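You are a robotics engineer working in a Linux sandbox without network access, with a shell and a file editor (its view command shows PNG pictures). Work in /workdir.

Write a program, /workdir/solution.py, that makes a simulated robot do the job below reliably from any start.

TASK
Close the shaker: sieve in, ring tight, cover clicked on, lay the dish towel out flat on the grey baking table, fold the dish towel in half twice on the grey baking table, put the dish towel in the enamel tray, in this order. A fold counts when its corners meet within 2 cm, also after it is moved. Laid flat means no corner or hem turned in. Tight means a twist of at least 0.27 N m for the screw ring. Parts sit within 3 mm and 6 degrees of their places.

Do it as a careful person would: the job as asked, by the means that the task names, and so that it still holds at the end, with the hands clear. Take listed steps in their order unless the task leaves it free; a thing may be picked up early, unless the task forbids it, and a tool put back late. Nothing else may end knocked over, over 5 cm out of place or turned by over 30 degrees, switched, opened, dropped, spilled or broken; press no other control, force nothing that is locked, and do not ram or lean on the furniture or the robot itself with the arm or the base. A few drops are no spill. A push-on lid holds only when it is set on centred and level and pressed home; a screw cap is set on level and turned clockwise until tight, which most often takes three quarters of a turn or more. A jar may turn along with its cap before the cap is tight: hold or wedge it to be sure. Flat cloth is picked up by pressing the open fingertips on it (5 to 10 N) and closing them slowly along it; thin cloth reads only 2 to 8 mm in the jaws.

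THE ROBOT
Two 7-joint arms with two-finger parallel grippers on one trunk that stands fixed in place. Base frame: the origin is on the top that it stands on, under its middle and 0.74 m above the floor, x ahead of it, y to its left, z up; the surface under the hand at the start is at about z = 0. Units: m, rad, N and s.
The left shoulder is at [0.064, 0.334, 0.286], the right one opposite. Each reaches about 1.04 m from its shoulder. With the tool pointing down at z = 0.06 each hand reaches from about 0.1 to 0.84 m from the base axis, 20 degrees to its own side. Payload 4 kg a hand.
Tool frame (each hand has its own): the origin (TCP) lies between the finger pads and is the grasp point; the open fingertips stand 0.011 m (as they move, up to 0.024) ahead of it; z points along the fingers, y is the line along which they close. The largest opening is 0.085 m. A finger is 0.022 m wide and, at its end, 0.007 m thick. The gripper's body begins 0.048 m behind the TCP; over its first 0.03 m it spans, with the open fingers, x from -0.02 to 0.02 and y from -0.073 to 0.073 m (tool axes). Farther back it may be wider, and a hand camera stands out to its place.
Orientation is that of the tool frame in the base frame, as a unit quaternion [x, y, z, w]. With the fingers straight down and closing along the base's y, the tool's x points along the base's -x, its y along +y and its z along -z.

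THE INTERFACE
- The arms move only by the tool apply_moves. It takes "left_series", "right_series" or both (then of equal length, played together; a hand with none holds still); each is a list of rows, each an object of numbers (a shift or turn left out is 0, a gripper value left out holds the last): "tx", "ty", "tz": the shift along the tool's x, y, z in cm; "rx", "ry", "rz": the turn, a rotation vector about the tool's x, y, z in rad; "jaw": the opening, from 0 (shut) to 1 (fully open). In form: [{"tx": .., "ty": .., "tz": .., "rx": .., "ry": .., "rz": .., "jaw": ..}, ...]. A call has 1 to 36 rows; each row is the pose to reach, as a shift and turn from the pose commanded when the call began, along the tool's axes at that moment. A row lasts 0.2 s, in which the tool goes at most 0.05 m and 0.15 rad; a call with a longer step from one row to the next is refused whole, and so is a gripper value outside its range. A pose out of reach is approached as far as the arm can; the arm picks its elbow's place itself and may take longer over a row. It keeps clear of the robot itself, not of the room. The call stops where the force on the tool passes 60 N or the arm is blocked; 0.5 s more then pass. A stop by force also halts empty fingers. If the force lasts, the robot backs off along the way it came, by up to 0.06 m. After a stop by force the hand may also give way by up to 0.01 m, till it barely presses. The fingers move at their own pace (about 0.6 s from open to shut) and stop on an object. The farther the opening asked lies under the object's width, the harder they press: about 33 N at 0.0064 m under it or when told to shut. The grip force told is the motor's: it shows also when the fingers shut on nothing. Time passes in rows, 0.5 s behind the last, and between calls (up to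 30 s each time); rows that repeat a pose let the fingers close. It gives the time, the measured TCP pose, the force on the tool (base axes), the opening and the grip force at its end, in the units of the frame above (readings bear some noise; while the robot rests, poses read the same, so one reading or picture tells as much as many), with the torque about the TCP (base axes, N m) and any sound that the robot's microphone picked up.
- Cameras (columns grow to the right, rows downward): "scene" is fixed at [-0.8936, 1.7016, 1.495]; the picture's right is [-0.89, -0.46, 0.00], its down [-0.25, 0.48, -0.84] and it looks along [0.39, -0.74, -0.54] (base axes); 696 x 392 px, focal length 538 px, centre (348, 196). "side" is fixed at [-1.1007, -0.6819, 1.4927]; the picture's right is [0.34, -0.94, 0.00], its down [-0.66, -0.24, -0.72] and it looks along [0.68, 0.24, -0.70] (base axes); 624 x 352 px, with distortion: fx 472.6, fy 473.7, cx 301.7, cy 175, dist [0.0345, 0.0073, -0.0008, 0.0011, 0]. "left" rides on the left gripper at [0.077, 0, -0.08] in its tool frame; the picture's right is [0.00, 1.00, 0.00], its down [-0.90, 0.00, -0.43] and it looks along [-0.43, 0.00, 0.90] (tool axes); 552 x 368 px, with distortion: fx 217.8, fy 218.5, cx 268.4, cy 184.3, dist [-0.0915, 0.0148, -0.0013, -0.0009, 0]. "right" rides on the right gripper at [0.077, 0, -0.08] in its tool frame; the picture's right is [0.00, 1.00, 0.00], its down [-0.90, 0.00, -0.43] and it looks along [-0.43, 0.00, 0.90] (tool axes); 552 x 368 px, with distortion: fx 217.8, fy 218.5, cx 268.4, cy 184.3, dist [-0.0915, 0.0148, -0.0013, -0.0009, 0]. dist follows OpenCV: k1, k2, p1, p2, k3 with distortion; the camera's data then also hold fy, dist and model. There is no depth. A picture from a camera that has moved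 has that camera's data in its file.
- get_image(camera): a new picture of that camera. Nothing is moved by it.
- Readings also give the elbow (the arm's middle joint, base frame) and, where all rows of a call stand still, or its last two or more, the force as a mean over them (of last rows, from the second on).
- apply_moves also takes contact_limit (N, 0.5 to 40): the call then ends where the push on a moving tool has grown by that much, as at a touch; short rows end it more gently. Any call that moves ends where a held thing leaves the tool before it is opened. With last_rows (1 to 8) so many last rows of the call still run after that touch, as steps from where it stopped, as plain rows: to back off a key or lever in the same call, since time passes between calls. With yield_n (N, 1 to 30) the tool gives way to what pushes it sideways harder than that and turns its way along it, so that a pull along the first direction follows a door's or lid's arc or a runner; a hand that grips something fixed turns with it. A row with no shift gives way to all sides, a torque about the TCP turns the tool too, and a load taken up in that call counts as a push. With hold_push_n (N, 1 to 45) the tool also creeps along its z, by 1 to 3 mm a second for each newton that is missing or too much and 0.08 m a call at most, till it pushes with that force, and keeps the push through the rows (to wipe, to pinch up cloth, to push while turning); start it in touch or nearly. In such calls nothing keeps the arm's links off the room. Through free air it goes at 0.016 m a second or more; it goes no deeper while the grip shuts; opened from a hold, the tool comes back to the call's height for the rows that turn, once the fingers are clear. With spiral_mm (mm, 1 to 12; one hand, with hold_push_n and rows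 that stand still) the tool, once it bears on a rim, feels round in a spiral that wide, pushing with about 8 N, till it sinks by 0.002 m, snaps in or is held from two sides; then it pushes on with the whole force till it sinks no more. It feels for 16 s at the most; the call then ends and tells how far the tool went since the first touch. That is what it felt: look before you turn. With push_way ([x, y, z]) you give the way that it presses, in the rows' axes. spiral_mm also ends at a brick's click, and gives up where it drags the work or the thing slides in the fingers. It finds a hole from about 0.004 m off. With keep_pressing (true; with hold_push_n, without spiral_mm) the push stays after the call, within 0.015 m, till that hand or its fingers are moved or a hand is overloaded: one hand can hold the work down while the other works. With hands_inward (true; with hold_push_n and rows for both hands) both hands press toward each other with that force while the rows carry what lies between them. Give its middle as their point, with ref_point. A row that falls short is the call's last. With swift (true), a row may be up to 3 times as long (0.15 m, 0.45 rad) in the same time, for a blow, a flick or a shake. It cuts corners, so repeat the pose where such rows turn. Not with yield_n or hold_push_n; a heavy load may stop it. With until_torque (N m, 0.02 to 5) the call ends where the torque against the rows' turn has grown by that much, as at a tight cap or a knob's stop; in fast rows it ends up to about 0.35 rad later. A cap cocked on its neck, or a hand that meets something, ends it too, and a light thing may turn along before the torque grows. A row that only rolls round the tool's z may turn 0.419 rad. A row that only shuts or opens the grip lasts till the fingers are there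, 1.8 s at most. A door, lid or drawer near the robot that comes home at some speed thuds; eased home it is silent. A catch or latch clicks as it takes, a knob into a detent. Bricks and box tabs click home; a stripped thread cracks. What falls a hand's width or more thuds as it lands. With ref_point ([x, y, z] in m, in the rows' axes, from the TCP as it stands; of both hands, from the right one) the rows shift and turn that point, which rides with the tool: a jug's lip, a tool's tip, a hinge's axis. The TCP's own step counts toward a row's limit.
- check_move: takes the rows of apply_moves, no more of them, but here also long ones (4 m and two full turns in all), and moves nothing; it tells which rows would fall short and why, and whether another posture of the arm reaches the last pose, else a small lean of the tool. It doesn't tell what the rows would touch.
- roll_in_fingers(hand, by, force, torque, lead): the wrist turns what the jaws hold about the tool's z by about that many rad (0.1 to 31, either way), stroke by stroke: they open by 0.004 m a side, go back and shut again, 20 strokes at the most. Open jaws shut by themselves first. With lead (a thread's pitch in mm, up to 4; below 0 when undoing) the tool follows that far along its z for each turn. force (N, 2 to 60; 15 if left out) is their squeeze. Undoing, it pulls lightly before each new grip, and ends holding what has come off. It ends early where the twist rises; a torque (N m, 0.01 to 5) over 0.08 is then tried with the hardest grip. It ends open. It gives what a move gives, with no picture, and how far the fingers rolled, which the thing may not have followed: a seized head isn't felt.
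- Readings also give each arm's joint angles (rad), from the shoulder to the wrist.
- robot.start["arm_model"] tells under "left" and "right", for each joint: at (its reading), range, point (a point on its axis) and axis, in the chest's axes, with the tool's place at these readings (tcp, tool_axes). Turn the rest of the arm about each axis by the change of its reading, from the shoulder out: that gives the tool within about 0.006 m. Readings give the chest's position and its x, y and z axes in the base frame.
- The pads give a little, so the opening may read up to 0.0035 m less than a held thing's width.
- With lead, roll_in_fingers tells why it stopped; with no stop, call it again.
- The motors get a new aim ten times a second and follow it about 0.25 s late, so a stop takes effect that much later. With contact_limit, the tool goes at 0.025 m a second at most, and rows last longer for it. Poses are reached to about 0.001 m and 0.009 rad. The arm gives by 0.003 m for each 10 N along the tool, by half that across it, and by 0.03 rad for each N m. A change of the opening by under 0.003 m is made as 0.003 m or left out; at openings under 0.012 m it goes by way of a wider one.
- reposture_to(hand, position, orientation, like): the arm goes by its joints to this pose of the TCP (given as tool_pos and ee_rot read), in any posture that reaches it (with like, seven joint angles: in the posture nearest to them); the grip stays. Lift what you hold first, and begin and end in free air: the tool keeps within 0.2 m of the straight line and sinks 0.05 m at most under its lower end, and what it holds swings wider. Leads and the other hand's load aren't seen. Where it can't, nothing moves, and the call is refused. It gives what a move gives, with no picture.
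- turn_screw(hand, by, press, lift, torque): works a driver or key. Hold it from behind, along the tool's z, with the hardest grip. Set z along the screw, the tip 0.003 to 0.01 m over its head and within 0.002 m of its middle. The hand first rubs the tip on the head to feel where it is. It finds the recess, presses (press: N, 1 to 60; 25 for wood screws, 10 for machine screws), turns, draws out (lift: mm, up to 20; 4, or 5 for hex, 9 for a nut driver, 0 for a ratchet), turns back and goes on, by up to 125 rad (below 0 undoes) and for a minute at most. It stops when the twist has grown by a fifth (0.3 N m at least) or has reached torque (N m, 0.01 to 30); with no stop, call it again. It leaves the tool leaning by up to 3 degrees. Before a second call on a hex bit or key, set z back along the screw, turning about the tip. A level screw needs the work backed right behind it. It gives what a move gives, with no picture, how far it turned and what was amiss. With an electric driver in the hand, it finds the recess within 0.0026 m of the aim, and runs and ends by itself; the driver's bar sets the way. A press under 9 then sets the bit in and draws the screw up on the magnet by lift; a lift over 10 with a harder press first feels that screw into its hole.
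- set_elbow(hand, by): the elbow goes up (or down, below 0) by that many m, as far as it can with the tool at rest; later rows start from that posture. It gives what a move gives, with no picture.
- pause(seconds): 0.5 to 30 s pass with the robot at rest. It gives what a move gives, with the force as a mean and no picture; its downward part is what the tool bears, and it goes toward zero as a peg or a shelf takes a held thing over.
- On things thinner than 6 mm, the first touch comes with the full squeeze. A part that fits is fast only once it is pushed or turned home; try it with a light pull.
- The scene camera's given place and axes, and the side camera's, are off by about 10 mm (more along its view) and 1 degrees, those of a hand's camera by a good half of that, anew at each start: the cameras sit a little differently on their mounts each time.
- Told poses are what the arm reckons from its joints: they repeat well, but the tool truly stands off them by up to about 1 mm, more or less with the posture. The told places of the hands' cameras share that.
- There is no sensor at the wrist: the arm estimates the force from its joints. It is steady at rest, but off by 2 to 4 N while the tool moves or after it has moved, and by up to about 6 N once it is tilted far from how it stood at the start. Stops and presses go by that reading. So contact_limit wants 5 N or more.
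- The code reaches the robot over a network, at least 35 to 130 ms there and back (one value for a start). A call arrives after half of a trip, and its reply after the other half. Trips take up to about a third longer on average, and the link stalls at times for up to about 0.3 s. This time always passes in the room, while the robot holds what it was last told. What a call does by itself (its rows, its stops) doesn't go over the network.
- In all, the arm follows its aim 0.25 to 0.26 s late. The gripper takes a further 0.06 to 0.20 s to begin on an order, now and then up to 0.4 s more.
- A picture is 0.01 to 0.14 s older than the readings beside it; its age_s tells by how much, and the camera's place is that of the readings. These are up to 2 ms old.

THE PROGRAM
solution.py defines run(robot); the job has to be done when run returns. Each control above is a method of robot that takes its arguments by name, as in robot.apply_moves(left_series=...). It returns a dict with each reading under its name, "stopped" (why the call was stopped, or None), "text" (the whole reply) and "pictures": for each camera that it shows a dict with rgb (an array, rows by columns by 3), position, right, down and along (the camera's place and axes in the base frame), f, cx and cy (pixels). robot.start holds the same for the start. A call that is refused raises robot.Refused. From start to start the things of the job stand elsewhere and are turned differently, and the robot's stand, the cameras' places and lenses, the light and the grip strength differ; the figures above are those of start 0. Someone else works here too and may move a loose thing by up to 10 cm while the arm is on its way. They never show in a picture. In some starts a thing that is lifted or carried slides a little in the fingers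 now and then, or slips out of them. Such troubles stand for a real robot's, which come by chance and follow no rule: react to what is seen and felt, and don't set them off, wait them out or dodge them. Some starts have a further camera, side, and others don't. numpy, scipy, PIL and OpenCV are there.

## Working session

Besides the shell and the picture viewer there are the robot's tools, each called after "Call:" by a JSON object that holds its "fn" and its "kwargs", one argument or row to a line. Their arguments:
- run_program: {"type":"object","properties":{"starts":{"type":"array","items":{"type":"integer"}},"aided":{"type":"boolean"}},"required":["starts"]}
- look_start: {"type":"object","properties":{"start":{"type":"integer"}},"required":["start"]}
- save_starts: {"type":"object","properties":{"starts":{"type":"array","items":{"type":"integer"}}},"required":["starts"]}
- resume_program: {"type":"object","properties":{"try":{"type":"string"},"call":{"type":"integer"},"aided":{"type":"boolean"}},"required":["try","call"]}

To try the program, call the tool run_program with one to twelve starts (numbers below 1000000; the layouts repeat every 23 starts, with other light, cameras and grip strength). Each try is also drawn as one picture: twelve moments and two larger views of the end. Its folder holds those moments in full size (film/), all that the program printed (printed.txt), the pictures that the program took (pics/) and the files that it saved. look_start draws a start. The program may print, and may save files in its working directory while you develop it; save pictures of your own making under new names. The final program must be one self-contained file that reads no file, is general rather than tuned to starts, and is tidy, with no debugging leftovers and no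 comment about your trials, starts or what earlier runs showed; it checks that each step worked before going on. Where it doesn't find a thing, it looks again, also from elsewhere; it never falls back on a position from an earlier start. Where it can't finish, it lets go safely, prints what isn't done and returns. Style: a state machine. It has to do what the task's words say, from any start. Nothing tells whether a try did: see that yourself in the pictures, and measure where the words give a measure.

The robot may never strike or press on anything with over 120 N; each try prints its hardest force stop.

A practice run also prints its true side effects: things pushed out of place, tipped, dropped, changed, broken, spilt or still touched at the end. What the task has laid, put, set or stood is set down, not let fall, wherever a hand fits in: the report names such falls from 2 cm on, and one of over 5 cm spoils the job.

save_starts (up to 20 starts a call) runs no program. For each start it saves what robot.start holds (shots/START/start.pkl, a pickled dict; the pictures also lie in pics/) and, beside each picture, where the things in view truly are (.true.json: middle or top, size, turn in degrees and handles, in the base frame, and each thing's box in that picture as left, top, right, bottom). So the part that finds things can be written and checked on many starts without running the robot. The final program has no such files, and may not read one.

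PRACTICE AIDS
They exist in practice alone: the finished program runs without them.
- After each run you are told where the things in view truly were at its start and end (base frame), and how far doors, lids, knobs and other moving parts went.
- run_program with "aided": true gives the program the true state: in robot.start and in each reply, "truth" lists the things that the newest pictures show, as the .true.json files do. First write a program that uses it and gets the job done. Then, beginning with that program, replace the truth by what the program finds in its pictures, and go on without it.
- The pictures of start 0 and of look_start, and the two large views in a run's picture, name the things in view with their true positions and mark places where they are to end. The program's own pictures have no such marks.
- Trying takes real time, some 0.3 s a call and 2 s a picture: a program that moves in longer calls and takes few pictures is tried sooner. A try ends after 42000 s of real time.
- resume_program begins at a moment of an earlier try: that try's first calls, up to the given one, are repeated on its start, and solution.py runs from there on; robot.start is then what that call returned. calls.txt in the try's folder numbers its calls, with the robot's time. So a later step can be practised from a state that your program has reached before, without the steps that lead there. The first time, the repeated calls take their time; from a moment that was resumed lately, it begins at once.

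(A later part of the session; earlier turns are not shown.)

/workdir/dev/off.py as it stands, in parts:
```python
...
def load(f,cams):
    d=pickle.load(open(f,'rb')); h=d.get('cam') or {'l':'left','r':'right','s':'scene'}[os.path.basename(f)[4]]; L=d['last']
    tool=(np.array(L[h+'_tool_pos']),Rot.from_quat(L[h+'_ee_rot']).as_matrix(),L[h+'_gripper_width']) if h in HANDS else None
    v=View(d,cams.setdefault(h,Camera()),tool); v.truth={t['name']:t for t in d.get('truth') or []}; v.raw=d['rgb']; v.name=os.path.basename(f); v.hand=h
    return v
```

```bash
cd /workdir && cat src/b_view.py src/c_parts.py; ls runs | tail -30; cat dev/t.py
```

```text
# ---------------------------------------------------------------- pictures

class Camera:
    """What is learnt about a camera: its offset from the told pose (own axes) and how it renders grey."""

    def __init__(self):
        self.mount, self.grey = np.zeros(6), None


class View:
    """One picture, with its geometry and its colours relative to the grey table."""

    def __init__(self, picture, camera, tool=None, load=None):
        self.camera, self.tool, self.load = camera, tool, load
        self.told = np.array(picture['position'], float)
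        self.told_axes = Rot.from_matrix(np.column_stack([picture[k] for k in ('right', 'down', 'along')])).as_matrix()
        self.focal = vec(picture['f'], picture.get('fy', picture['f']))
        self.centre = vec(picture['cx'], picture['cy'])
        self.dist = np.array(picture.get('dist', np.zeros(5)), float)
        rgb = picture['rgb'].astype(np.float32)
        level = rgb.mean(axis=2)
        bright = (level >= np.median(level)) & (rgb.max(axis=2) < 250)
        if camera.grey is None:
            camera.grey = np.median(rgb[bright] / level[bright, None], axis=0)
        self.rgb = rgb / (camera.grey * np.median(level[bright])).astype(np.float32)
        red, green, blue = cv2.split(cv2.GaussianBlur(self.rgb, (0, 0), 0.6))
        self.level = (red + green + blue) / 3
        self.redness = np.log((red + 0.06) / (green + 0.06))
        self.yellowness = np.log((green + 0.06) / (blue + 0.06))
        self.colour = cv2.merge([self.level, 1.5 * (red - green), 1.5 * (green - blue)])

    @property
    def place(self):
        return self.told + self.told_axes @ self.camera.mount[:3]

    @property
    def axes(self):
        return self.told_axes @ turned(self.camera.mount[3:])

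    def project(self, points):
        local = (points - self.place) @ self.axes
        flat = local[..., :2] / np.maximum(local[..., 2:], 1e-3)
        x, y = np.moveaxis(flat / np.maximum(norm(flat) / 2, 1)[..., None], -1, 0)
        k1, k2, p1, p2, k3 = self.dist
        r2 = x * x + y * y
        scale = 1 + r2 * (k1 + r2 * (k2 + r2 * k3))
        return np.stack([x * scale + 2 * p1 * x * y + p2 * (r2 + 2 * x * x),
                         y * scale + 2 * p2 * x * y + p1 * (r2 + 2 * y * y)], axis=-1) * self.focal + self.centre

    def rays(self, pixels):
        matrix = np.array([[self.focal[0], 0, self.centre[0]], [0, self.focal[1], self.centre[1]], [0, 0, 1]])
        flat = cv2.undistortPoints(np.array(pixels, float).reshape(-1, 1, 2), matrix, self.dist).reshape(-1, 2)
        return unit(np.c_[flat, np.ones(len(flat))] @ self.axes.T)

    def on_plane(self, pixels, height):
        rays = self.rays(pixels)
        return self.place + rays * ((height - self.place[2]) / np.minimum(rays[:, 2:], -1e-3))

    def clear(self, solids=(), margin=3):
        """1 where the picture is hidden neither by the hand's fingers and load nor by the hull of one of the solids."""
        mask = np.ones(self.level.shape, np.uint8)
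        solids = list(solids)
        if self.tool is not None:
            position, axes, width = self.tool
            tip, half = tip_ahead(width), width / 2
            sections = [(0.011, half, half + 0.008, tip), (0.011, half, half + 0.012, tip - 0.036),
                        (0.019, half - 0.006, half + 0.03, tip - 0.042), (0.02, 0, 0.075, -0.055)]
            solids += [] if self.load is None else [position + self.load @ axes.T]
            for side in (-1, 1):
                rims = [[(x * s, y * side, z) for s in (-1, 1) for y in (inner, outer)] for x, inner, outer, z in sections]
                solids += [position + np.array(a + b) @ axes.T for a, b in zip(rims, rims[1:])]
        for solid in solids:
            cv2.fillConvexPoly(mask, cv2.convexHull(np.round(self.project(solid)).astype(np.int32)), 0)
        return cv2.erode(mask, np.ones((2 * margin + 1,) * 2), borderValue=0).astype(np.float32)


def sample(image, pixels):
    """Values of an image at an array of pixel positions of any shape; 0 outside."""
    flat = pixels.reshape(-1, 2).astype(np.float32)
    grid = np.resize(flat, (-(-len(flat) // 1024), 1024, 2))
    values = cv2.remap(image, grid[..., 0], grid[..., 1], cv2.INTER_LINEAR)
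    return values.reshape(-1, *image.shape[2:])[:len(flat)].reshape(pixels.shape[:-1] + image.shape[2:])


def blobs(mask, least=1):
    """The connected parts of a mask, largest first."""
    _, labels, stats, _ = cv2.connectedComponentsWithStats(mask.astype(np.uint8))
    return [labels == i + 1 for i in np.argsort(-stats[1:, cv2.CC_STAT_AREA]) if stats[i + 1, cv2.CC_STAT_AREA] >= least]


def pixels_of(mask):
    return np.argwhere(mask)[:, ::-1].astype(float)


def outward(view, points, along):
    """Pixels of points on a curve, and the curve's normals in the picture (to the right of `along`, seen from above)."""
    pixels = view.project(points)
    tangent = unit(view.project(points + along * 0.0005) - pixels)
    return pixels, np.stack([-tangent[..., 1], tangent[..., 0]], axis=-1)


def nearest_edges(image, pixels, normals, reach):
    """Offset along each normal to the best edge within reach, and its contrast. In a
    one-channel image only edges count that fall along the normal."""
    steps = np.arange(-reach - 1, reach + 1.01, 0.25)
    profile = sample(image, pixels[:, None] + steps[:, None] * normals[:, None])
    fall = profile[:, :-6] - profile[:, 6:]
    contrast, steps = norm(fall) if fall.ndim == 3 else fall, steps[3:-3]
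    peak = np.pad((contrast[:, 1:-1] >= contrast[:, :-2]) & (contrast[:, 1:-1] > contrast[:, 2:]), ((0, 0), (1, 1)))
    best = np.argmax(peak * contrast * np.exp(-(steps / reach) ** 2), axis=1).clip(1, len(steps) - 2)
    before, top, after = (contrast[np.arange(len(best)), best + i] for i in (-1, 0, 1))
    shift = np.clip((before - after) / np.minimum(2 * (before - 2 * top + after), -1e-6), -0.5, 0.5)
    return steps[best] + 0.25 * shift, top * peak[np.arange(len(best)), best]


def fit_outline(guess, outline, sights, reaches, prior, faint=0.05):
    """Fit a model's outline to the edges in pictures.

    outline(values, view) gives points, tangents and which of them show; sights are (view, image, clear mask);
    prior(values) gives further residuals. Returns the values and the share of the outline found in place."""
    values = np.array(guess, float)
    for reach in reaches:
        found, shown = [], 0
        for view, image, clear in sights:
            points, along, shows = outline(values, view)
            pixels, normals = outward(view, points, along)
            offset, contrast = nearest_edges(image, pixels, normals, reach)
            shows = shows & (sample(clear, pixels) > 0.9)
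            weight = np.sqrt(np.clip(contrast / (3 * faint), 0, 1)) * (contrast > faint) * shows
            found.append((view, pixels + normals * offset[:, None], normals, weight))
            shown += shows.sum()

        def misses(v):
            return np.concatenate([((view.project(outline(v, view)[0]) - edge) * normals).sum(axis=1) * weight
                                   for view, edge, normals, weight in found])

        scale = 0.25 * reach
        values = least_squares(lambda v: np.r_[np.arcsinh(misses(v) / scale) * scale, prior(v)], values,
                               x_scale=0.01, max_nfev=12).x
    weights = np.concatenate([f[3] for f in found])
    return values, ((np.abs(misses(values)) < 0.8 * weights) & (weights > 0)).sum() / max(shown, 12)


class Eyes:
    """Takes pictures with the hand cameras."""

    def __init__(self, arms):
        self.arms, self.cameras = arms, {h: Camera() for h in HANDS}

    def look(self, hand, load=None):
        """A new view; load is the outline of what the hand holds, as points in the tool's frame."""
        picture = self.arms.call('get_image', camera=hand)['pictures'][hand]
        keep(self.arms, hand, picture, self.cameras[hand])  # DEV
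        return View(picture, self.cameras[hand], (self.arms.place(hand), self.arms.axes(hand), self.arms.width(hand)), load)

    def look_from(self, hand, position, axes, load=None):
        self.arms.travel(hand, position, axes, OPEN if load is None else None)
        return self.look(hand, load)


# ---------------------------------------------------------------- the board and the shaker's parts

BOARD_TOP = 0.012


class Board:
    """The wooden board under the shaker. Its outline also serves to calibrate the hand cameras."""

    def __init__(self, values):
        self.values = values
        self.centre, self.axes, self.half = vec(*values[:2], 0), turned(Z * values[2]), np.array(values[3:5])

    def beyond(self, points):
        """How far points lie outside the board (below 0: inside), and the way out."""
        local = ((points - self.centre) @ self.axes)[..., :2]
        corner = 0.012
        excess = np.abs(local) - self.half + corner
        way = np.where((excess > 0).any(axis=-1, keepdims=True), unit(np.maximum(excess, 0)),
                       excess == excess.max(axis=-1, keepdims=True)) * np.sign(local)
        distance = norm(np.maximum(excess, 0)) + np.minimum(excess.max(axis=-1), 0) - corner
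        return distance, way @ self.axes[:, :2].T

    def outline(self, view):
        points, tangents = [], []
        for quarter in range(4):
            out, along = (self.axes @ turned(Z * quarter * PI / 2)).T[:2]
            depth, span = self.half[quarter % 2], self.half[1 - quarter % 2] - 0.018
            middle = self.centre + out * depth
            height = 0.001 if (view.told - middle) @ out > 0 else BOARD_TOP - 0.001
            points.append(middle + Z * height + np.linspace(-span, span, 30)[:, None] * along)
            tangents.append(np.tile(along, (30, 1)))
        return np.concatenate(points), np.concatenate(tangents), np.ones(120, bool)

    @staticmethod
    def rough(view):
        """The board as the largest wood-coloured patch on the table, or None."""
        wood = (view.yellowness > 0.3) & (view.redness > 0.08) & (view.redness < view.yellowness)
        for patch in blobs(cv2.morphologyEx(wood.astype(np.uint8), cv2.MORPH_OPEN, np.ones((3, 3))), 40)[:3]:
            points = view.on_plane(pixels_of(patch), BOARD_TOP)[:, :2].astype(np.float32)
            centre, size, angle = cv2.minAreaRect(points)
            if 0.1 < min(size) and max(size) < 0.35 and -0.1 < centre[0] < WALL_X and WALL_Y < centre[1] < 0.5:
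                return Board(vec(*centre, math.radians(angle), size[0] / 2, size[1] / 2))
        return None


def calibrate(views, board=None):
    """Fit the mount of the views' camera, and the board unless it is given, to the board's outline."""
    camera = views[0].camera
    start = board or next((b for b in map(Board.rough, views) if b), None)
    if start is None:
        raise Failed('the board is not in view')

    def outline(values, view):
        camera.mount = values[:6]
        return Board(values[6:]).outline(view)

    def prior(values):
        return np.r_[values[:6] / ([0.01] * 3 + [0.02] * 3), (values[6:] - start.values) * (1e5 if board else 10)]

    sights = [(v, v.yellowness.clip(0, 0.5), v.clear(margin=12)) for v in views]
    values, share = fit_outline(np.r_[camera.mount, start.values], outline, sights, (16, 8, 4, 2), prior, 0.06)
    sights = [(v, v.colour[..., 2].copy(), v.clear(margin=5)) for v in views]
    values, share = fit_outline(values, outline, sights, (2, 1.5), prior, 0.03)
    camera.mount = values[:6]
    say('calibrate', values, share)  # DEV
    if share < 0.5:
        camera.mount = np.zeros(6)
        raise Failed("the board's outline does not fit")
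    return Board(values[6:])


class Part:
    """A round part. Its pose is the middle of its underside and its axis.

    rims: (radius, height) of the circles that show as edges; foot: radius it stands on;
    grip: (width, height of the fingertips); seat: height of its underside over the can's when it is home."""

    def __init__(self, name, radius, height, rims, foot, grip=None, seat=None):
        self.name, self.radius, self.height, self.rims = name, radius, height, rims
        self.foot, self.grip, self.seat = foot, grip, seat

    def resting(self, board, points):
        """The poses in which the part lies at these places: on the board, on the table or across the edge."""
        beyond, way = board.beyond(points)
        tilt = np.full(beyond.shape, 0.4)
        for _ in range(6):
            span = self.foot + (beyond - self.height / 2 * np.sin(tilt)) / np.cos(tilt)
            tilt = np.arcsin(np.clip(BOARD_TOP / np.maximum(span, 1e-3), 0, 0.6))
        tilt = np.where((beyond > 0) & (beyond < self.foot) & (self is not CAN), tilt, 0)[..., None]
        axis = Z * np.cos(tilt) + way * np.sin(tilt)
        height = np.where(beyond[..., None] <= 0, BOARD_TOP, self.foot * np.sin(tilt))
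        return (points - axis * self.height / 2) * [1, 1, 0] + Z * height, axis

    def slack(self, board, base):
        """How far the height and the tilt of a resting part may differ from what its place suggests."""
        on_edge = -0.007 < board.beyond(base)[0] < self.foot + 0.005 and self is not CAN
        return (0.004, 0.15) if on_edge else (0.001, 0.003)

    def circle(self, base, axis, radius, height, count):
        """Points and tangents of a circle round the axis; base and axis may be arrays of poses."""
        first = unit(np.cross(Y, axis))[..., None, :]
        second = np.cross(axis[..., None, :], first)
        angles = np.linspace(0, 2 * PI, count, endpoint=False)[:, None]
        radial = first * np.cos(angles) + second * np.sin(angles)
        return (base + axis * height)[..., None, :] + radial * radius, second * np.cos(angles) - first * np.sin(angles)

    def solid(self, base, axis):
        return np.concatenate([self.circle(base, axis, self.radius, h, 12)[0] for h in (0, self.height)])

    def outline(self, base, axis, view, count=48):
        """The part's rim; of two rims, what lies outside the other as the view sees it."""
        circles = [self.circle(base, axis, radius, height, count) for radius, height in self.rims]
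        shows = [np.ones(points.shape[:-1], bool) for points, _ in circles]
        for own, other in ((0, 1), (1, 0)) if len(circles) == 2 else ():
            points, (radius, height) = circles[own][0], self.rims[other]
            sight = view.place - points
            rise = (height - self.rims[own][1]) / np.maximum((sight * axis[..., None, :]).sum(axis=-1), 1e-3)
            shows[own] = norm(points + sight * rise[..., None] - (base + axis * height)[..., None, :]) > radius + 0.0005
        return (*(np.concatenate(both, axis=-2) for both in zip(*circles)), np.concatenate(shows, axis=-1))

    def image(self, view):
        return view.colour[..., 1].copy() if self is RING else view.colour

    def looks(self, base, axis, view):
        """How well the colours inside the outline suit the part, from 0 to 1."""
        radius = {RING: 0.026, CAN: 0.025}.get(self, 0.6 * self.rims[0][0])
        pixels = view.project(self.circle(base, axis, radius, self.height, 8)[0])
        red, yellow, level = (sample(image, pixels) for image in (view.redness, view.yellowness, view.level))
        if self is RING:
            return np.clip((red - np.maximum(yellow, 0) - 0.2) / 0.3, 0, 1).mean(axis=-1)
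        suits = np.clip((0.35 - np.abs(yellow) - np.abs(red)) / 0.15, 0, 1)
        if self is COVER:
            suits = suits * np.clip((level - 0.4) / 0.5, 0, 1) * np.clip(1.3 - 6 * level.std(axis=-1), 0, 1)[..., None]
        if self is SIEVE:
            suits = suits * np.clip((1.3 - level) / 0.5, 0.2, 1) * np.clip(level / 0.15, 0, 1)
        return suits.mean(axis=-1)

    def evidence(self, bases, axes, views, solids=()):
        """For each pose, how well the pictures bear it out, from 0 to 1."""
        total = weight = 0
        for view in views:
            points, along, shows = self.outline(bases, axes, view, 20)
            pixels, normals = outward(view, points, along)
            shows = shows * sample(view.clear(solids), pixels)
            image = cv2.GaussianBlur(self.image(view), (0, 0), 0.8)
            fall = sample(image, pixels - 1.5 * normals) - sample(image, pixels + 1.5 * normals)
            contrast = np.maximum(fall, 0) if self is RING else norm(fall)
            total += (contrast / (contrast + 0.1) * shows).sum(axis=-1) * self.looks(bases, axes, view)
            weight += shows.sum(axis=-1)
        return total / (weight + 6)

    def fit(self, base, axis, views, solids=(), reaches=(3, 2, 1.5), slack=(0.005, 0.1)):
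        """Refine a pose; slack is how far its height and its tilt may be off. Also tells the share of edges found."""
        def pose(values):
            return values[:3], unit(axis + vec(*values[3:] * 10, 0))

        def prior(values):
            return (values - np.r_[base, 0, 0]) / [0.02, 0.02, slack[0], slack[1] / 10, slack[1] / 10] * 2

        values, share = fit_outline(np.r_[base, 0, 0], lambda v, view: self.outline(*pose(v), view),
                                    [(v, self.image(v), v.clear(solids)) for v in views], reaches, prior)
        return (*pose(values), share)


CAN = Part('can', 0.028, 0.085, [(0.0263, 0.085)], 0.028)
SIEVE = Part('sieve', 0.026, 0.019, [(0.02, 0.018), (0.026, 0.0073)], 0.023, (0.040, 0.0102), 0.079)
RING = Part('ring', 0.0305, 0.015, [(0.0302, 0.0138)], 0.0305, (0.061, 0.002), 0.075)
COVER = Part('cover', 0.0245, 0.013, [(0.0241, 0.0122)], 0.0245, (0.049, 0.0025), 0.0895)


def grid(centre, reach, step):
    offsets = np.arange(-reach, reach + step / 2, step)
    return np.stack(np.meshgrid(centre[0] + offsets, centre[1] + offsets, [0.0]), axis=-1).reshape(-1, 3)


def search(part, board, views, places, others):
    """The best resting pose of a part among these places, clear of the other parts, and its evidence."""
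    for other, (base, _) in others.items():
        places = places[norm((places - base)[:, :2]) > part.radius + other.radius - 0.006]
    solids = [other.solid(*pose) for other, pose in others.items()]
    bases, axes = part.resting(board, places)
    likely = sum(part.looks(bases, axes, view) for view in views) > 0.3 * len(views)
    if not likely.any():
        return None, 0
    bases, axes = bases[likely], axes[likely]
    scores = part.evidence(bases, axes, views, solids)
    best = scores.argmax()
    far = norm(bases - bases[best]) > 0.02; runner = scores[far].max(initial=0)  # DEV
    base, axis, share = part.fit(bases[best], axes[best], views, solids, slack=part.slack(board, bases[best]))
    say('search', part.name, base, axis, 'score %.2f next %.2f share %.2f' % (scores[best], runner, share))  # DEV
    return (base, axis), scores[best]

039_start0
040_start0
041_start0
042_start0
043_start0
044_start0
045_start0
046_start0
047_start3
047_start6
048_start3
048_start6
049_start3
049_start6
050_start3
051_start3
052_start3
053_start3
054_start3
055_start3
056_start3
057_start3
057_start6
058_start6
059_start6
060_start6
061_start6
062_start6
063_start6
064_start6
def run(robot):
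    job=setup(robot); s=job.spreading; arms=job.arms; job.until=arms.reading['time']+190
    o=s.survey(); c=o.rectangle(LONG,SHORT,0.025,(0.06,0.28)); outs=outward(c)
    s.wipe(c[0],outs[0],0)
    job.outline=s.survey(); job.corners=job.outline.rectangle(LONG,SHORT,0.025,(0.06,0.28)); s.raised(job.corners)
    job.stop=('untangle','inspect'); job.run('first fold')
```

```bash
cd /workdir && python3 - <<'E'
import ast,collections
t=ast.parse(open('solution.py').read())
c=collections.Counter()
for n in t.body:
    if isinstance(n,(ast.FunctionDef,ast.ClassDef)): c[n.name]+=1
    elif isinstance(n,ast.Assign):
        for tg in n.targets:
            for x in ast.walk(tg):
                if isinstance(x,ast.Name): c[x.id]+=1
print([k for k,v in c.items() if v>1])
E
grep -n "def carry" -A48 runs/045_start0/solution.py | head -120; grep -n "GAPS" runs/045_start0/log.txt | tail -20; echo; grep -n "GAPS\|TRAY\|STATE\|RECT\|INSIDE" runs/064_start6/log.txt | tail -32
```

```text
['outward', 'run']
1459:def carry(arms,eyes,land,z=0.07):
1460-    c=peek(eyes,'right')[:3].mean(axis=0)*[1,1,0]; R0=turned(Z*math.radians(land+90)); tip=c-R0@vec(0.245,0.166,0); out=-R0@unit(vec(1,1,0))
1461-    ax=edge_pinch(arms,eyes,tip,out)
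1462-    centre=vec(0.156,-0.574,0); yaw=math.radians(-13); R=turned(Z*yaw); E=centre-R@vec(0.112,0.075,0)
1463-    T=lambda deg:turned(Z*math.radians(deg-(land+90)))@ax
1464-    arms.move('right',to(at_height(arms.place('right')+vec(-0.005,-0.03,0),0.045),ax,0),to((0.37,-0.28,0.045),T(40)),to((0.44,-0.45,0.05),T(55)),to((0.39,-0.53,z),T(20)),soft=3); snap(eyes,'mid',['right'])
1465-    arms.move('right',to((0.25,-0.575,z+0.008),T(-15)),to(at_height(E+X*0.03,z),T(-15)),to(at_height(E,0.04)),soft=3); snap(eyes,'tray',['right'])
1466-    arms.grip('right',0.03); arms.leave({'right':to(at_height(E,0.1))}); arms.leave({'right':to(at_height(centre+vec(0.03,-0.05,0),0.22),down(PI*0.8),OPEN)}); snap(eyes,'top3',['right'])
1467-def run(robot):
1468-    arms=Arms(robot); eyes=Eyes(arms)
1469-    try:
1470-        arms.leave({'left':to((0.38,0.2,0.2),down(PI),OPEN),'right':to((0.46,-0.1,0.16),down(PI*1.1),OPEN)})
1471-        carry(arms,eyes,-82)
1472-    except Failed as e: say('FAILED',e)
3:GAPS before3 (570 95 4) (565 95 3) (570 97 1) (561 63 1) 01:5 32:35 03:33 12:5 02:3 13:32 0.26
5:GAPS after3 (556 89 5) (556 92 3) (562 94 1) (553 60 1) 01:3 32:35 03:29 12:6 02:8 13:32 0.25
7:GAPS mid (463 -300 5) (462 -297 3) (465 -292 1) (476 -326 1) 01:3 32:35 03:29 12:6 02:9 13:32 0.25
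9:GAPS tray (276 -556 10) (277 -550 8) (287 -553 6) (293 -578 5) 01:6 32:25 03:28 12:10 02:12 13:32 0.26
13:GAPS top3 (277 -556 10) (278 -550 8) (287 -553 6) (293 -578 5) 01:6 32:25 03:27 12:9 02:11 13:31 0.26

34:RECT [[641, -262], [664, 228], [322, 235], [306, -250]] sides [491, 342, 485, 336] bulge 6 skew 7 blunt [0, 5, 1, 3]
37:GAPS survey (300 -250 2) (317 239 1) (659 228 4) (639 -262 17) 01:489 32:490 03:339 12:342 02:597 13:595 1.0
39:GAPS survey (300 -250 2) (317 239 1) (659 228 4) (639 -262 17) 01:489 32:490 03:339 12:342 02:597 13:595 1.0
41:STATE first fold call 33 t 461.2
46:GAPS shut (302 -229 2) (321 218 1) (665 205 4) (642 -243 18) 01:447 32:448 03:340 12:344 02:565 13:562 0.92
48:GAPS apex (276 -199 29) (281 -171 26) (620 -160 23) (604 -199 23) 01:28 32:42 03:328 12:339 02:346 13:324 0.07
50:GAPS landed (278 -96 4) (280 -95 1) (623 -96 3) (616 -99 23) 01:3 32:21 03:338 12:343 02:345 13:336 0.51
53:STATE inspect half call 46 t 480.4
58:GAPS survey (278 -96 4) (280 -95 1) (623 -95 3) (615 -98 24) 01:3 32:22 03:337 12:343 02:345 13:335 0.52
59:RECT [[277, -99], [622, -101], [628, 142], [281, 145]] sides [345, 243, 347, 244] bulge 8 skew 5 blunt [9, 6, 0, 3]
60:STATE second fold call 50 t 484.6
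65:GAPS shut (312 -96 4) (315 -95 1) (575 -106 1) (572 -101 26) 01:4 32:25 03:260 12:260 02:263 13:258 0.4
67:GAPS apex (536 199 36) (532 206 36) (533 208 34) (525 238 52) 01:8 32:35 03:43 12:2 02:9 13:36 0.06
69:GAPS landed (550 92 2) (546 99 2) (546 106 4) (543 98 27) 01:8 32:24 03:26 12:7 02:14 13:25 0.24
72:STATE find tray call 63 t 508.5
75:TRAY [0.134, -0.656, 0.0] 20 0.7606
76:STATE inspect quarter call 65 t 512.6
80:GAPS survey (549 93 2) (545 100 2) (544 107 4) (543 100 24) 01:8 32:21 03:23 12:7 02:15 13:22 0.26
81:RECT [[322, -85], [562, -61], [550, 105], [306, 84]] sides [241, 166, 245, 169] bulge 5 skew 3 blunt [7, 5, 5, 1]
82:STATE put away call 68 t 518.0
86:GAPS shut (534 84 2) (530 91 2) (529 98 4) (521 87 26) 01:8 32:25 03:27 12:7 02:15 13:25 0.24
88:GAPS tow (480 -134 2) (473 -130 2) (469 -125 4) (468 -138 25) 01:8 32:24 03:26 12:6 02:14 13:24 0.25
90:GAPS tow (429 -301 2) (422 -296 2) (419 -289 4) (415 -301 24) 01:8 32:23 03:26 12:7 02:15 13:23 0.24
92:GAPS tow (378 -432 2) (374 -425 2) (371 -419 4) (364 -429 24) 01:8 32:23 03:26 12:7 02:14 13:24 0.23
94:GAPS tow (289 -517 1) (284 -512 5) (277 -502 22) (278 -509 39) 01:8 32:18 03:40 12:20 02:28 13:34 0.23
96:GAPS towed (244 -580 7) (241 -573 7) (225 -566 10) (225 -576 25) 01:7 32:18 03:26 12:17 02:23 13:24 0.25
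99:STATE inspect tray call 88 t 540.5
102:GAPS survey (245 -580 7) (241 -573 7) (225 -566 10) (225 -576 25) 01:8 32:18 03:27 12:17 02:24 13:24 0.26
103:TRAY [0.134, -0.656, 0.0] 20 0.6771
104:RECT [[43, -787], [278, -735], [240, -563], [0, -637]] sides [241, 176, 252, 156] bulge 7 skew 4 blunt [18, 8, 14, 0]
105:INSIDE -0.0035 True
106:TRAY [0.134, -0.656, 0.0] 20 0.6771
```

```bash
cd /workdir && tail -40 runs/064_start6/log.txt | cut -c1-220; tail -30 runs/064_start6/calls.txt | cut -c1-150; ls runs/064_start6 runs/045_start0
```

```text
GAPS apex (536 199 36) (532 206 36) (533 208 34) (525 238 52) 01:8 32:35 03:43 12:2 02:9 13:36 0.06
60 apply t=505.6(34) l [0.3387, -0.0713, 0.0318] F[-2.6, -1.4, -0.8] w0.0041 g29 r [0.5446, -0.0496, 0.032] F[1.4, -0.7, -0.9] w0.0044 g26
GAPS landed (550 92 2) (546 99 2) (546 106 4) (543 98 27) 01:8 32:24 03:26 12:7 02:14 13:25 0.24
62 apply t=506.9(10) l [0.3381, -0.0706, 0.0359] F[-1.7, -0.4, 0.8] w0.0252 g0 r [0.5444, -0.0504, 0.0347] F[0.1, 0.5, -1.8] w0.0255 g0
63 apply t=508.5(8) l [0.3413, -0.0986, 0.0954] F[1.4, -1.0, -0.4] w0.0252 g0 r [0.5483, -0.0784, 0.0971] F[1.3, -0.9, -0.5] w0.0252 g0
STATE find tray call 63 t 508.5
64 apply t=512.6(6) l [0.4913, 0.1788, 0.2815] F[0.3, -1.3, 0.8] w0.0851 g0 r [0.2017, -0.6317, 0.311] F[1.3, 1.8, 0.7] w0.0851 g0
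65 pic p065r
TRAY [0.134, -0.656, 0.0] 20 0.7606
STATE inspect quarter call 65 t 512.6
66 apply t=518.0(7) l [0.4901, 0.1799, 0.2799] F[-1.2, -0.6, 1.0] w0.0851 g0 r [0.488, -0.179, 0.2806] F[1.2, 1.2, -1.1] w0.0851 g0
67 pic p067l
68 pic p068r
GAPS survey (549 93 2) (545 100 2) (544 107 4) (543 100 24) 01:8 32:21 03:23 12:7 02:15 13:22 0.26
RECT [[322, -85], [562, -61], [550, 105], [306, 84]] sides [241, 166, 245, 169] bulge 5 skew 3 blunt [7, 5, 5, 1]
STATE put away call 68 t 518.0
69 apply t=521.7(5) r [0.3381, -0.0649, 0.0841] F[0.7, -0.1, -0.7] w0.0651 g0
70 apply t=522.8(2) r [0.3368, -0.065, 0.0242] F[0.8, 0.1, 0.7] w0.0651 g0
71 apply t=525.8(26) r [0.3358, -0.0668, 0.0255] F[2.7, 0.7, 7.4] w0.0041 g41
GAPS shut (534 84 2) (530 91 2) (529 98 4) (521 87 26) 01:8 32:25 03:27 12:7 02:15 13:25 0.24
73 apply t=529.0(34) r [0.3823, -0.3524, 0.0423] F[0.4, 2.3, -1.7] w0.0037 g42
GAPS tow (480 -134 2) (473 -130 2) (469 -125 4) (468 -138 25) 01:8 32:24 03:26 12:6 02:14 13:24 0.25
76 apply t=531.1(19) r [0.2924, -0.485, 0.074] F[1.7, 0.3, -1.0] w0.0037 g42
GAPS tow (429 -301 2) (422 -296 2) (419 -289 4) (415 -301 24) 01:8 32:23 03:26 12:7 02:15 13:23 0.24
79 apply t=533.2(19) r [0.1969, -0.5821, 0.0748] F[1.6, 0.4, -1.9] w0.0037 g41
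GAPS tow (378 -432 2) (374 -425 2) (371 -419 4) (364 -429 24) 01:8 32:23 03:26 12:7 02:14 13:24 0.23
82 apply t=535.4(21) r [0.1179, -0.6645, 0.0727] F[1.7, 1.4, 1.6] w0.0037 g42
GAPS tow (289 -517 1) (284 -512 5) (277 -502 22) (278 -509 39) 01:8 32:18 03:40 12:20 02:28 13:34 0.23
85 apply t=537.7(24) r [0.0676, -0.7487, 0.04] F[1.8, 0.9, 0.3] w0.0037 g41
GAPS towed (244 -580 7) (241 -573 7) (225 -566 10) (225 -576 25) 01:7 32:18 03:26 12:17 02:23 13:24 0.25
87 apply t=539.3(13) r [0.0678, -0.7486, 0.0399] F[0.8, 0.9, 0.1] w0.0296 g0
88 apply t=540.5(7) r [0.0679, -0.7487, 0.1008] F[0.7, 1.9, -0.3] w0.0296 g0
STATE inspect tray call 88 t 540.5
89 apply t=543.4(4) r [0.1992, -0.63, 0.3095] F[1.6, 0.9, -0.7] w0.0847 g0
90 pic p090r
GAPS survey (245 -580 7) (241 -573 7) (225 -566 10) (225 -576 25) 01:8 32:18 03:27 12:17 02:24 13:24 0.26
TRAY [0.134, -0.656, 0.0] 20 0.6771
RECT [[43, -787], [278, -735], [240, -563], [0, -637]] sides [241, 176, 252, 156] bulge 7 skew 4 blunt [18, 8, 14, 0]
INSIDE -0.0035 True
TRAY [0.134, -0.656, 0.0] 20 0.6771
315 505.7 s get_image
316 506.9 s apply_moves
317 508.5 s apply_moves
318 512.6 s apply_moves
319 512.7 s get_image
320 518.0 s apply_moves
321 518.1 s get_image
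322 518.3 s get_image
323 521.7 s apply_moves
324 522.8 s apply_moves
325 525.8 s apply_moves
326 525.9 s get_image
327 529.0 s apply_moves
328 529.1 s get_image
329 529.2 s get_image
330 531.1 s apply_moves
331 531.2 s get_image
332 531.4 s get_image
333 533.2 s apply_moves
334 533.4 s get_image
335 533.5 s get_image
336 535.4 s apply_moves
337 535.5 s get_image
338 535.6 s get_image
339 537.7 s apply_moves
340 537.8 s get_image
341 539.3 s apply_moves
342 540.5 s apply_moves
343 543.4 s apply_moves
344 543.5 s get_image
runs/045_start0:
calls.txt
film
film.png
log.txt
p004r.pkl
p004rbefore3.png
p006r.pkl
p006rafter3.png
p008r.pkl
p008rmid.png
p010r.pkl
p010rtray.png
p014r.pkl
p014rtop3.png
pics
printed.txt
solution.py

runs/064_start6:
calls.txt
film
film.png
log.txt
p002l.pkl
p002l.png
p003map.png
p003r.pkl
p003r.png
p026r.pkl
p026rwiped.png
p029l.pkl
p029l.png
p030map.png
p030r.pkl
p030r.png
p032l.pkl
p032l.png
p032map.png
p033map.png
p033r.pkl
p033r.png
p038l.pkl
p038lshut.png
p039r.pkl
p039rshut.png
p041l.pkl
p041lapex.png
p042r.pkl
p042rapex.png
p044r.pkl
p044rlanded.png
p049l.pkl
p049l.png
p050map.png
p050r.pkl
p050r.png
p055l.pkl
p055lshut.png
p056r.pkl
p056rshut.png
p058l.pkl
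p058lapex.png
p059r.pkl
p059rapex.png
p061r.pkl
p061rlanded.png
p065r.pkl
p065r.png
p067l.pkl
p067l.png
p068map.png
p068r.pkl
p068r.png
p072r.pkl
p072rshut.png
p074r.pkl
p074rtow.png
p075s.pkl
p075stow.png
p077r.pkl
p077rtow.png
p078s.pkl
p078stow.png
p080r.pkl
p080rtow.png
p081s.pkl
p081stow.png
p083r.pkl
p083rtow.png
p084s.pkl
p084stow.png
p086r.pkl
p086rtowed.png
p090map.png
p090r.pkl
p090r.png
pics
printed.txt
solution.py
```

```bash
cd /workdir && for r in 041 042 043 044 045 046; do echo "=== $r"; awk '/^def run\(robot\)/{c++} {a[NR]=$0} END{for(i=NR-22;i<=NR;i++) print substr(a[i],1,260)}' runs/${r}_start0/solution.py | grep -v "^$" | tail -16; grep GAPS runs/${r}_start0/log.txt | tail -6 | cut -c1-150; done
```

```text
=== 041
    centre=vec(0.156,-0.574,0); yaw=math.radians(-13); R=turned(Z*yaw); E=centre-R@vec(0.106,0.078,0); d=R@unit(vec(0.23,0.162,0)); T=turned(Z*(yaw-PI/2))
    arms.move('right',to(at_height(arms.place('right'),0.06)+vec(0.01,-0.02,0),None,0),to(at_height(E+d*0.44,0.07),turned(Z*(yaw-PI/2)*0.5)@ax),to(at_height(E+d*0.25,0.078),turned(Z*(yaw-PI/2)*0.85)@ax),to(at_height(E+d*0.03,0.07),T@ax),to(at_height(E,0.04)),s
    arms.grip('right',0.035); arms.leave({'right':to(at_height(E,0.1))}); arms.leave({'right':to(at_height(centre,0.22),None,OPEN)}); snap(eyes,'top3',['right'])
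def start(robot):
    arms=Arms(robot); eyes=Eyes(arms)
    c=peek(eyes); c[:,2]=0
    u=unit(c[1]-c[2]); v=np.cross(Z,u); mid=(c[1]+c[2])/2; hem=mid+v*min(0,(c[0]-c[1])@v); crease=vec(0.4455,-0.251,0); a=heading(u)
    return arms,eyes,u,v,hem,crease,a
def run(robot):
    arms,eyes,u,v,hem,crease,a=start(robot)
    spots={'left':(hem-v*0.014+u*0.002,down(a+1.5*PI)),'right':(crease+v*0.018,down(a+0.5*PI))}
    try:
        pinch(arms,eyes,spots,0.08,10,0.006,(),'2')
        fold(arms,eyes,SHORT/2,vec(0.29,-0.12,0),-a,X,'2',0.0)
        carry(arms,eyes)
    except Failed as e: say('FAILED',e)
GAPS after2 (577 -12 1) (568 -4 1) (312 -8 2) (331 -32 1) 01:12 32:30 03:246 12:256 02:265 13:238 0.39
GAPS apex2 (296 0 35) (298 1 39) (273 4 36) (293 -13 43) 01:4 32:27 03:15 12:25 02:23 13:15 0.06
GAPS end2 (394 2 1) (406 4 1) (387 4 8) (391 -6 3) 01:12 32:11 03:8 12:20 02:10 13:18 0.23
GAPS free2 (394 2 1) (406 4 1) (387 3 9) (391 -6 3) 01:12 32:11 03:8 12:20 02:10 13:18 0.26
GAPS top2 (394 2 1) (406 4 1) (387 3 9) (391 -6 3) 01:12 32:11 03:8 12:20 02:10 13:18 0.26
GAPS after3 (393 -1 1) (405 1 1) (386 -1 9) (390 -9 2) 01:12 32:11 03:8 12:20 02:10 13:18 0.26
=== 042
    p=at_height(arms.place('right'),0)-X*0.015; ax=arms.axes('right')
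    arms.leave({'left':to((0.44,0.1,0.2),inward('left',0),OPEN),'right':to((0.44,-0.2,0.16),inward('right',0),OPEN)}); snap(eyes,'top2')
    pinch(arms,eyes,{'right':(p-X*0.01,ax)},0.046,8,0.012,(),'3')
    centre=vec(0.156,-0.574,0); yaw=math.radians(-13); R=turned(Z*yaw); E=centre-R@vec(0.106,0.078,0); d=R@unit(vec(0.23,0.162,0)); T=turned(Z*(yaw-PI/2))
    arms.move('right',to(at_height(arms.place('right'),0.06)+vec(0.01,-0.02,0),None,0),to(at_height(E+d*0.44,0.07),turned(Z*(yaw-PI/2)*0.5)@ax),to(at_height(E+d*0.25,0.078),turned(Z*(yaw-PI/2)*0.85)@ax),to(at_height(E+d*0.03,0.07),T@ax),to(at_height(E,0.04)),s
    arms.grip('right',0.035); arms.leave({'right':to(at_height(E,0.1))}); arms.leave({'right':to(at_height(centre,0.22),None,OPEN)}); snap(eyes,'top3',['right'])
def start(robot):
    arms=Arms(robot); eyes=Eyes(arms)
    c=peek(eyes); c[:,2]=0
    u=unit(c[1]-c[2]); v=np.cross(Z,u); mid=(c[1]+c[2])/2; hem=mid+v*min(0,(c[0]-c[1])@v); crease=vec(0.4455,-0.251,0); a=heading(u)
    return arms,eyes,u,v,hem,crease,a
def run(robot):
    arms=Arms(robot); eyes=Eyes(arms)
    try:
        fold1(arms,eyes); fold2(arms,eyes)
    except Failed as e: say('FAILED',e)
GAPS after1 (642 -231 1) (643 211 1) (302 225 1) (305 -218 12) 01:442 32:443 03:337 12:341 02:568 13:546 0.91
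=== 043
    p=at_height(arms.place('right'),0)-X*0.015; ax=arms.axes('right')
    arms.leave({'left':to((0.44,0.1,0.2),inward('left',0),OPEN),'right':to((0.44,-0.2,0.16),inward('right',0),OPEN)}); snap(eyes,'top2')
    pinch(arms,eyes,{'right':(p-X*0.01,ax)},0.046,8,0.012,(),'3')
    centre=vec(0.156,-0.574,0); yaw=math.radians(-13); R=turned(Z*yaw); E=centre-R@vec(0.106,0.078,0); d=R@unit(vec(0.23,0.162,0)); T=turned(Z*(yaw-PI/2))
    arms.move('right',to(at_height(arms.place('right'),0.06)+vec(0.01,-0.02,0),None,0),to(at_height(E+d*0.44,0.07),turned(Z*(yaw-PI/2)*0.5)@ax),to(at_height(E+d*0.25,0.078),turned(Z*(yaw-PI/2)*0.85)@ax),to(at_height(E+d*0.03,0.07),T@ax),to(at_height(E,0.04)),s
    arms.grip('right',0.035); arms.leave({'right':to(at_height(E,0.1))}); arms.leave({'right':to(at_height(centre,0.22),None,OPEN)}); snap(eyes,'top3',['right'])
def start(robot):
    arms=Arms(robot); eyes=Eyes(arms)
    c=peek(eyes); c[:,2]=0
    u=unit(c[1]-c[2]); v=np.cross(Z,u); mid=(c[1]+c[2])/2; hem=mid+v*min(0,(c[0]-c[1])@v); crease=vec(0.4455,-0.251,0); a=heading(u)
    return arms,eyes,u,v,hem,crease,a
def run(robot):
    arms=Arms(robot); eyes=Eyes(arms)
    try:
        fold1(arms,eyes); fold2(arms,eyes)
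    except Failed as e: say('FAILED',e)
GAPS end1 (630 -5 2) (624 4 1) (279 13 1) (291 7 12) 01:10 32:17 03:339 12:345 02:351 13:333 0.49
GAPS top1 (630 -5 2) (624 4 1) (280 13 1) (291 7 12) 01:10 32:16 03:339 12:344 02:350 13:333 0.5
GAPS after2 (593 -7 2) (590 2 1) (320 5 1) (332 4 13) 01:9 32:17 03:261 12:270 02:273 13:258 0.41
GAPS apex2 (589 145 37) (578 141 36) (586 138 34) (572 106 50) 01:11 32:38 03:44 12:8 02:8 13:38 0.07
GAPS end2 (572 52 3) (565 54 3) (572 54 1) (547 20 1) 01:7 32:42 03:40 12:7 02:2 13:38 0.25
GAPS top2 (571 53 3) (565 54 3) (572 54 1) (547 20 1) 01:6 32:42 03:40 12:7 02:2 13:38 0.26
=== 044
    rows=arms.series('right',[(goal+(ax(w)-ax(x))[:,2]*0.02,ax(x),x) for x in ws])
    arms.call('apply_moves',right_series=rows,hold_push_n=push); snap(eyes,'after3',['right'])
    return base
def carry(arms,eyes,land,z=0.07):
    c=peek(eyes,'right')[:3].mean(axis=0)*[1,1,0]; R0=turned(Z*math.radians(land+90)); tip=c-R0@vec(0.245,0.166,0); out=-R0@unit(vec(1,1,0))
    ax=edge_pinch(arms,eyes,tip,out)
    centre=vec(0.156,-0.574,0); yaw=math.radians(-13); R=turned(Z*yaw); E=centre-R@vec(0.112,0.075,0)
    T=lambda deg:turned(Z*math.radians(deg-(land+90)))@ax
    arms.move('right',to(at_height(arms.place('right')+vec(-0.005,-0.03,0),0.045),ax,0),to((0.37,-0.28,0.045),T(40)),to((0.44,-0.45,0.05),T(55)),to((0.39,-0.53,z),T(20)),soft=3); snap(eyes,'mid',['right'])
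    arms.move('right',to((0.25,-0.575,z+0.008),T(-15)),to(at_height(E+X*0.03,z),T(-15)),to(at_height(E,0.04)),soft=3); snap(eyes,'tray',['right'])
    arms.grip('right',0.03); arms.leave({'right':to(at_height(E,0.1))}); arms.leave({'right':to(at_height(centre+vec(0.03,-0.05,0),0.22),down(PI*0.8),OPEN)}); snap(eyes,'top3',['right'])
def run(robot):
    arms=Arms(robot); eyes=Eyes(arms)
    try:
        fold2(arms,eyes,-82,0.65,(0.46,-0.06,0)); carry(arms,eyes,-82)
    except Failed as e: say('FAILED',e)
GAPS after2 (594 -7 2) (590 2 1) (321 6 1) (332 5 13) 01:9 32:16 03:262 12:269 02:273 13:258 0.4
GAPS apex2 (554 190 36) (547 186 36) (553 184 33) (554 152 49) 01:8 32:35 03:40 12:7 02:6 13:37 0.06
GAPS end2 (570 95 4) (565 94 3) (570 97 1) (561 62 1) 01:5 32:36 03:34 12:6 02:3 13:32 0.24
=== 045
    arms.call('apply_moves',right_series=rows,hold_push_n=push); snap(eyes,'after3',['right'])
    return base
def carry(arms,eyes,land,z=0.07):
    c=peek(eyes,'right')[:3].mean(axis=0)*[1,1,0]; R0=turned(Z*math.radians(land+90)); tip=c-R0@vec(0.245,0.166,0); out=-R0@unit(vec(1,1,0))
    ax=edge_pinch(arms,eyes,tip,out)
    centre=vec(0.156,-0.574,0); yaw=math.radians(-13); R=turned(Z*yaw); E=centre-R@vec(0.112,0.075,0)
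    T=lambda deg:turned(Z*math.radians(deg-(land+90)))@ax
    arms.move('right',to(at_height(arms.place('right')+vec(-0.005,-0.03,0),0.045),ax,0),to((0.37,-0.28,0.045),T(40)),to((0.44,-0.45,0.05),T(55)),to((0.39,-0.53,z),T(20)),soft=3); snap(eyes,'mid',['right'])
    arms.move('right',to((0.25,-0.575,z+0.008),T(-15)),to(at_height(E+X*0.03,z),T(-15)),to(at_height(E,0.04)),soft=3); snap(eyes,'tray',['right'])
    arms.grip('right',0.03); arms.leave({'right':to(at_height(E,0.1))}); arms.leave({'right':to(at_height(centre+vec(0.03,-0.05,0),0.22),down(PI*0.8),OPEN)}); snap(eyes,'top3',['right'])
def run(robot):
    arms=Arms(robot); eyes=Eyes(arms)
    try:
        arms.leave({'left':to((0.38,0.2,0.2),down(PI),OPEN),'right':to((0.46,-0.1,0.16),down(PI*1.1),OPEN)})
        carry(arms,eyes,-82)
    except Failed as e: say('FAILED',e)
GAPS before3 (570 95 4) (565 95 3) (570 97 1) (561 63 1) 01:5 32:35 03:33 12:5 02:3 13:32 0.26
GAPS after3 (556 89 5) (556 92 3) (562 94 1) (553 60 1) 01:3 32:35 03:29 12:6 02:8 13:32 0.25
GAPS mid (463 -300 5) (462 -297 3) (465 -292 1) (476 -326 1) 01:3 32:35 03:29 12:6 02:9 13:32 0.25
GAPS tray (276 -556 10) (277 -550 8) (287 -553 6) (293 -578 5) 01:6 32:25 03:28 12:10 02:12 13:32 0.26
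GAPS top3 (277 -556 10) (278 -550 8) (287 -553 6) (293 -578 5) 01:6 32:25 03:27 12:9 02:11 13:31 0.26
=== 046
    centre=vec(0.156,-0.574,0); yaw=math.radians(-13); R=turned(Z*yaw); E=centre-R@vec(0.112,0.075,0)
    T=lambda deg:turned(Z*math.radians(deg-(land+90)))@ax
    arms.move('right',to(at_height(arms.place('right')+vec(-0.005,-0.03,0),0.045),ax,0),to((0.37,-0.28,0.045),T(40)),to((0.44,-0.45,0.05),T(55)),to((0.39,-0.53,z),T(20)),soft=3); snap(eyes,'mid',['right'])
    arms.move('right',to((0.25,-0.575,z+0.008),T(-15)),to(at_height(E+X*0.03,z),T(-15)),to(at_height(E,0.04)),soft=3); snap(eyes,'tray',['right'])
    arms.grip('right',0.03); arms.leave({'right':to(at_height(E,0.1))}); arms.leave({'right':to(at_height(centre+vec(0.03,-0.05,0),0.22),down(PI*0.8),OPEN)}); snap(eyes,'top3',['right'])
def run(robot):
    arms=Arms(robot); eyes=Eyes(arms)
    c=peek(eyes); c[:,2]=0; t=c[0]+c[2]-c[1]; out=unit(vec(-0.3,-1,0)); ax=down(heading(out)+PI*1.5); say(t)
    P=lambda s,z:to(touching(t+X*0.006+out*s,ax,0,z),ax,0)
    try:
        arms.go({'right':P(-0.04,0.08),'left':to((0.45,0.3,0.2))}); snap(eyes,'a',['right'])
        for T in (1,4,10):
            arms.move('right',P(-0.045,0.02),P(-0.04,0.003),P(-0.008,0.003),P(-0.008,0.0))
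            arms.call('pause',seconds=T); snap(eyes,'p',['right'])
            arms.leave({'right':P(-0.008,0.05)}); snap(eyes,'f',['right'])
    except Failed as e: say('FAILED',e)
GAPS p (627 -261 1) (637 233 1) (301 244 1) (286 -250 5) 01:494 32:494 03:341 12:336 02:601 13:597 1.0
GAPS f (627 -261 1) (637 233 1) (301 244 1) (286 -246 8) 01:494 32:490 03:341 12:336 02:601 13:593 1.0
GAPS p (627 -261 1) (637 232 1) (300 244 1) (287 -252 9) 01:493 32:496 03:340 12:337 02:601 13:597 1.0
GAPS f (628 -261 1) (637 232 1) (300 244 1) (286 -249 7) 01:493 32:493 03:342 12:337 02:602 13:595 1.0
GAPS p (628 -261 1) (637 232 1) (299 243 1) (286 -254 7) 01:493 32:497 03:342 12:338 02:601 13:599 1.0
GAPS f (628 -261 1) (637 232 1) (299 243 1) (286 -250 7) 01:493 32:493 03:342 12:338 02:601 13:596 1.0
```

```bash
cd /workdir && python3 - <<'E'
import json,glob
for s in range(23):
    f=glob.glob(f'shots/{s}/pics/*scene.true.json') or glob.glob(f'shots/{s}/**/*scene*.true.json',recursive=True)
    if not f: print(s,'none'); continue
    d=json.load(open(f[0]))
    d=d if isinstance(d,list) else d.get('things',d)
    for t in d:
        if 'tray' in t['name']: print(s,{k:v for k,v in t.items() if k not in('box','name')})
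E
```

```text
0 {'top': [0.156, -0.574, 0.004], 'size': [0.244, 0.304], 'yaw': -103.0}
0 {'centre': [0.156, -0.574, 0.014], 'size': [0.25, 0.31, 0.028], 'yaw': -103.0, 'tilt': 0, 'foot_top_z': [0.0, 0.028]}
1 {'top': [0.174, -0.555, 0.004], 'size': [0.244, 0.304], 'yaw': -91.0}
1 {'centre': [0.174, -0.555, 0.014], 'size': [0.25, 0.31, 0.028], 'yaw': -91.0, 'tilt': 0, 'foot_top_z': [0.0, 0.028]}
2 {'top': [0.171, -0.57, 0.004], 'size': [0.244, 0.304], 'yaw': -112.0}
2 {'centre': [0.171, -0.57, 0.014], 'size': [0.25, 0.31, 0.028], 'yaw': -112.0, 'tilt': 0, 'foot_top_z': [0.0, 0.028]}
3 {'top': [0.129, -0.594, 0.004], 'size': [0.244, 0.304], 'yaw': -90.0}
3 {'centre': [0.129, -0.594, 0.014], 'size': [0.25, 0.31, 0.028], 'yaw': -90.0, 'tilt': 0, 'foot_top_z': [0.0, 0.028]}
4 {'top': [0.133, -0.55, 0.004], 'size': [0.244, 0.304], 'yaw': -100.0}
4 {'centre': [0.133, -0.55, 0.014], 'size': [0.25, 0.31, 0.028], 'yaw': -100.0, 'tilt': 0, 'foot_top_z': [0.0, 0.028]}
5 {'top': [0.142, -0.667, 0.004], 'size': [0.244, 0.304], 'yaw': -102.0}
6 {'top': [0.133, -0.656, 0.004], 'size': [0.244, 0.304], 'yaw': -70.0}
6 {'centre': [0.133, -0.656, 0.014], 'size': [0.25, 0.31, 0.028], 'yaw': -70.0, 'tilt': 0, 'foot_top_z': [0.0, 0.028]}
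7 {'top': [0.185, -0.639, 0.004], 'size': [0.244, 0.304], 'yaw': -97.0}
7 {'centre': [0.185, -0.639, 0.014], 'size': [0.25, 0.31, 0.028], 'yaw': -97.0, 'tilt': 0, 'foot_top_z': [0.0, 0.028]}
8 {'top': [0.124, -0.642, 0.004], 'size': [0.244, 0.304], 'yaw': -79.0}
9 {'top': [0.172, -0.652, 0.004], 'size': [0.244, 0.304], 'yaw': -71.0}
9 {'centre': [0.172, -0.652, 0.014], 'size': [0.25, 0.31, 0.028], 'yaw': -71.0, 'tilt': 0, 'foot_top_z': [0.0, 0.028]}
10 {'top': [0.129, -0.595, 0.004], 'size': [0.244, 0.304], 'yaw': -89.0}
11 {'top': [0.138, -0.6, 0.004], 'size': [0.244, 0.304], 'yaw': -111.0}
11 {'centre': [0.138, -0.6, 0.014], 'size': [0.25, 0.31, 0.028], 'yaw': -111.0, 'tilt': 0, 'foot_top_z': [0.0, 0.028]}
12 {'top': [0.125, -0.637, 0.004], 'size': [0.244, 0.304], 'yaw': -85.0}
13 {'top': [0.177, -0.62, 0.004], 'size': [0.244, 0.304], 'yaw': -79.0}
13 {'centre': [0.177, -0.62, 0.014], 'size': [0.25, 0.31, 0.028], 'yaw': -79.0, 'tilt': 0, 'foot_top_z': [0.0, 0.028]}
14 {'top': [0.105, -0.662, 0.004], 'size': [0.244, 0.304], 'yaw': -93.0}
15 {'top': [0.149, -0.6, 0.004], 'size': [0.244, 0.304], 'yaw': -98.0}
15 {'centre': [0.149, -0.6, 0.014], 'size': [0.25, 0.31, 0.028], 'yaw': -98.0, 'tilt': 0, 'foot_top_z': [0.0, 0.028]}
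16 {'top': [0.158, -0.66, 0.004], 'size': [0.244, 0.304], 'yaw': -68.0}
16 {'centre': [0.158, -0.66, 0.014], 'size': [0.25, 0.31, 0.028], 'yaw': -68.0, 'tilt': 0, 'foot_top_z': [0.0, 0.028]}
17 {'top': [0.176, -0.661, 0.004], 'size': [0.244, 0.304], 'yaw': -65.0}
18 {'top': [0.133, -0.56, 0.004], 'size': [0.244, 0.304], 'yaw': -91.0}
18 {'centre': [0.133, -0.56, 0.014], 'size': [0.25, 0.31, 0.028], 'yaw': -91.0, 'tilt': 0, 'foot_top_z': [0.0, 0.028]}
19 {'top': [0.115, -0.653, 0.004], 'size': [0.244, 0.304], 'yaw': -89.0}
20 {'top': [0.138, -0.641, 0.004], 'size': [0.244, 0.304], 'yaw': -85.0}
20 {'centre': [0.138, -0.641, 0.014], 'size': [0.25, 0.31, 0.028], 'yaw': -85.0, 'tilt': 0, 'foot_top_z': [0.0, 0.028]}
21 {'top': [0.182, -0.64, 0.004], 'size': [0.244, 0.304], 'yaw': -63.0}
21 {'centre': [0.182, -0.64, 0.014], 'size': [0.25, 0.31, 0.028], 'yaw': -63.0, 'tilt': 0, 'foot_top_z': [0.0, 0.028]}
22 {'top': [0.166, -0.661, 0.004], 'size': [0.244, 0.304], 'yaw': -89.0}
```

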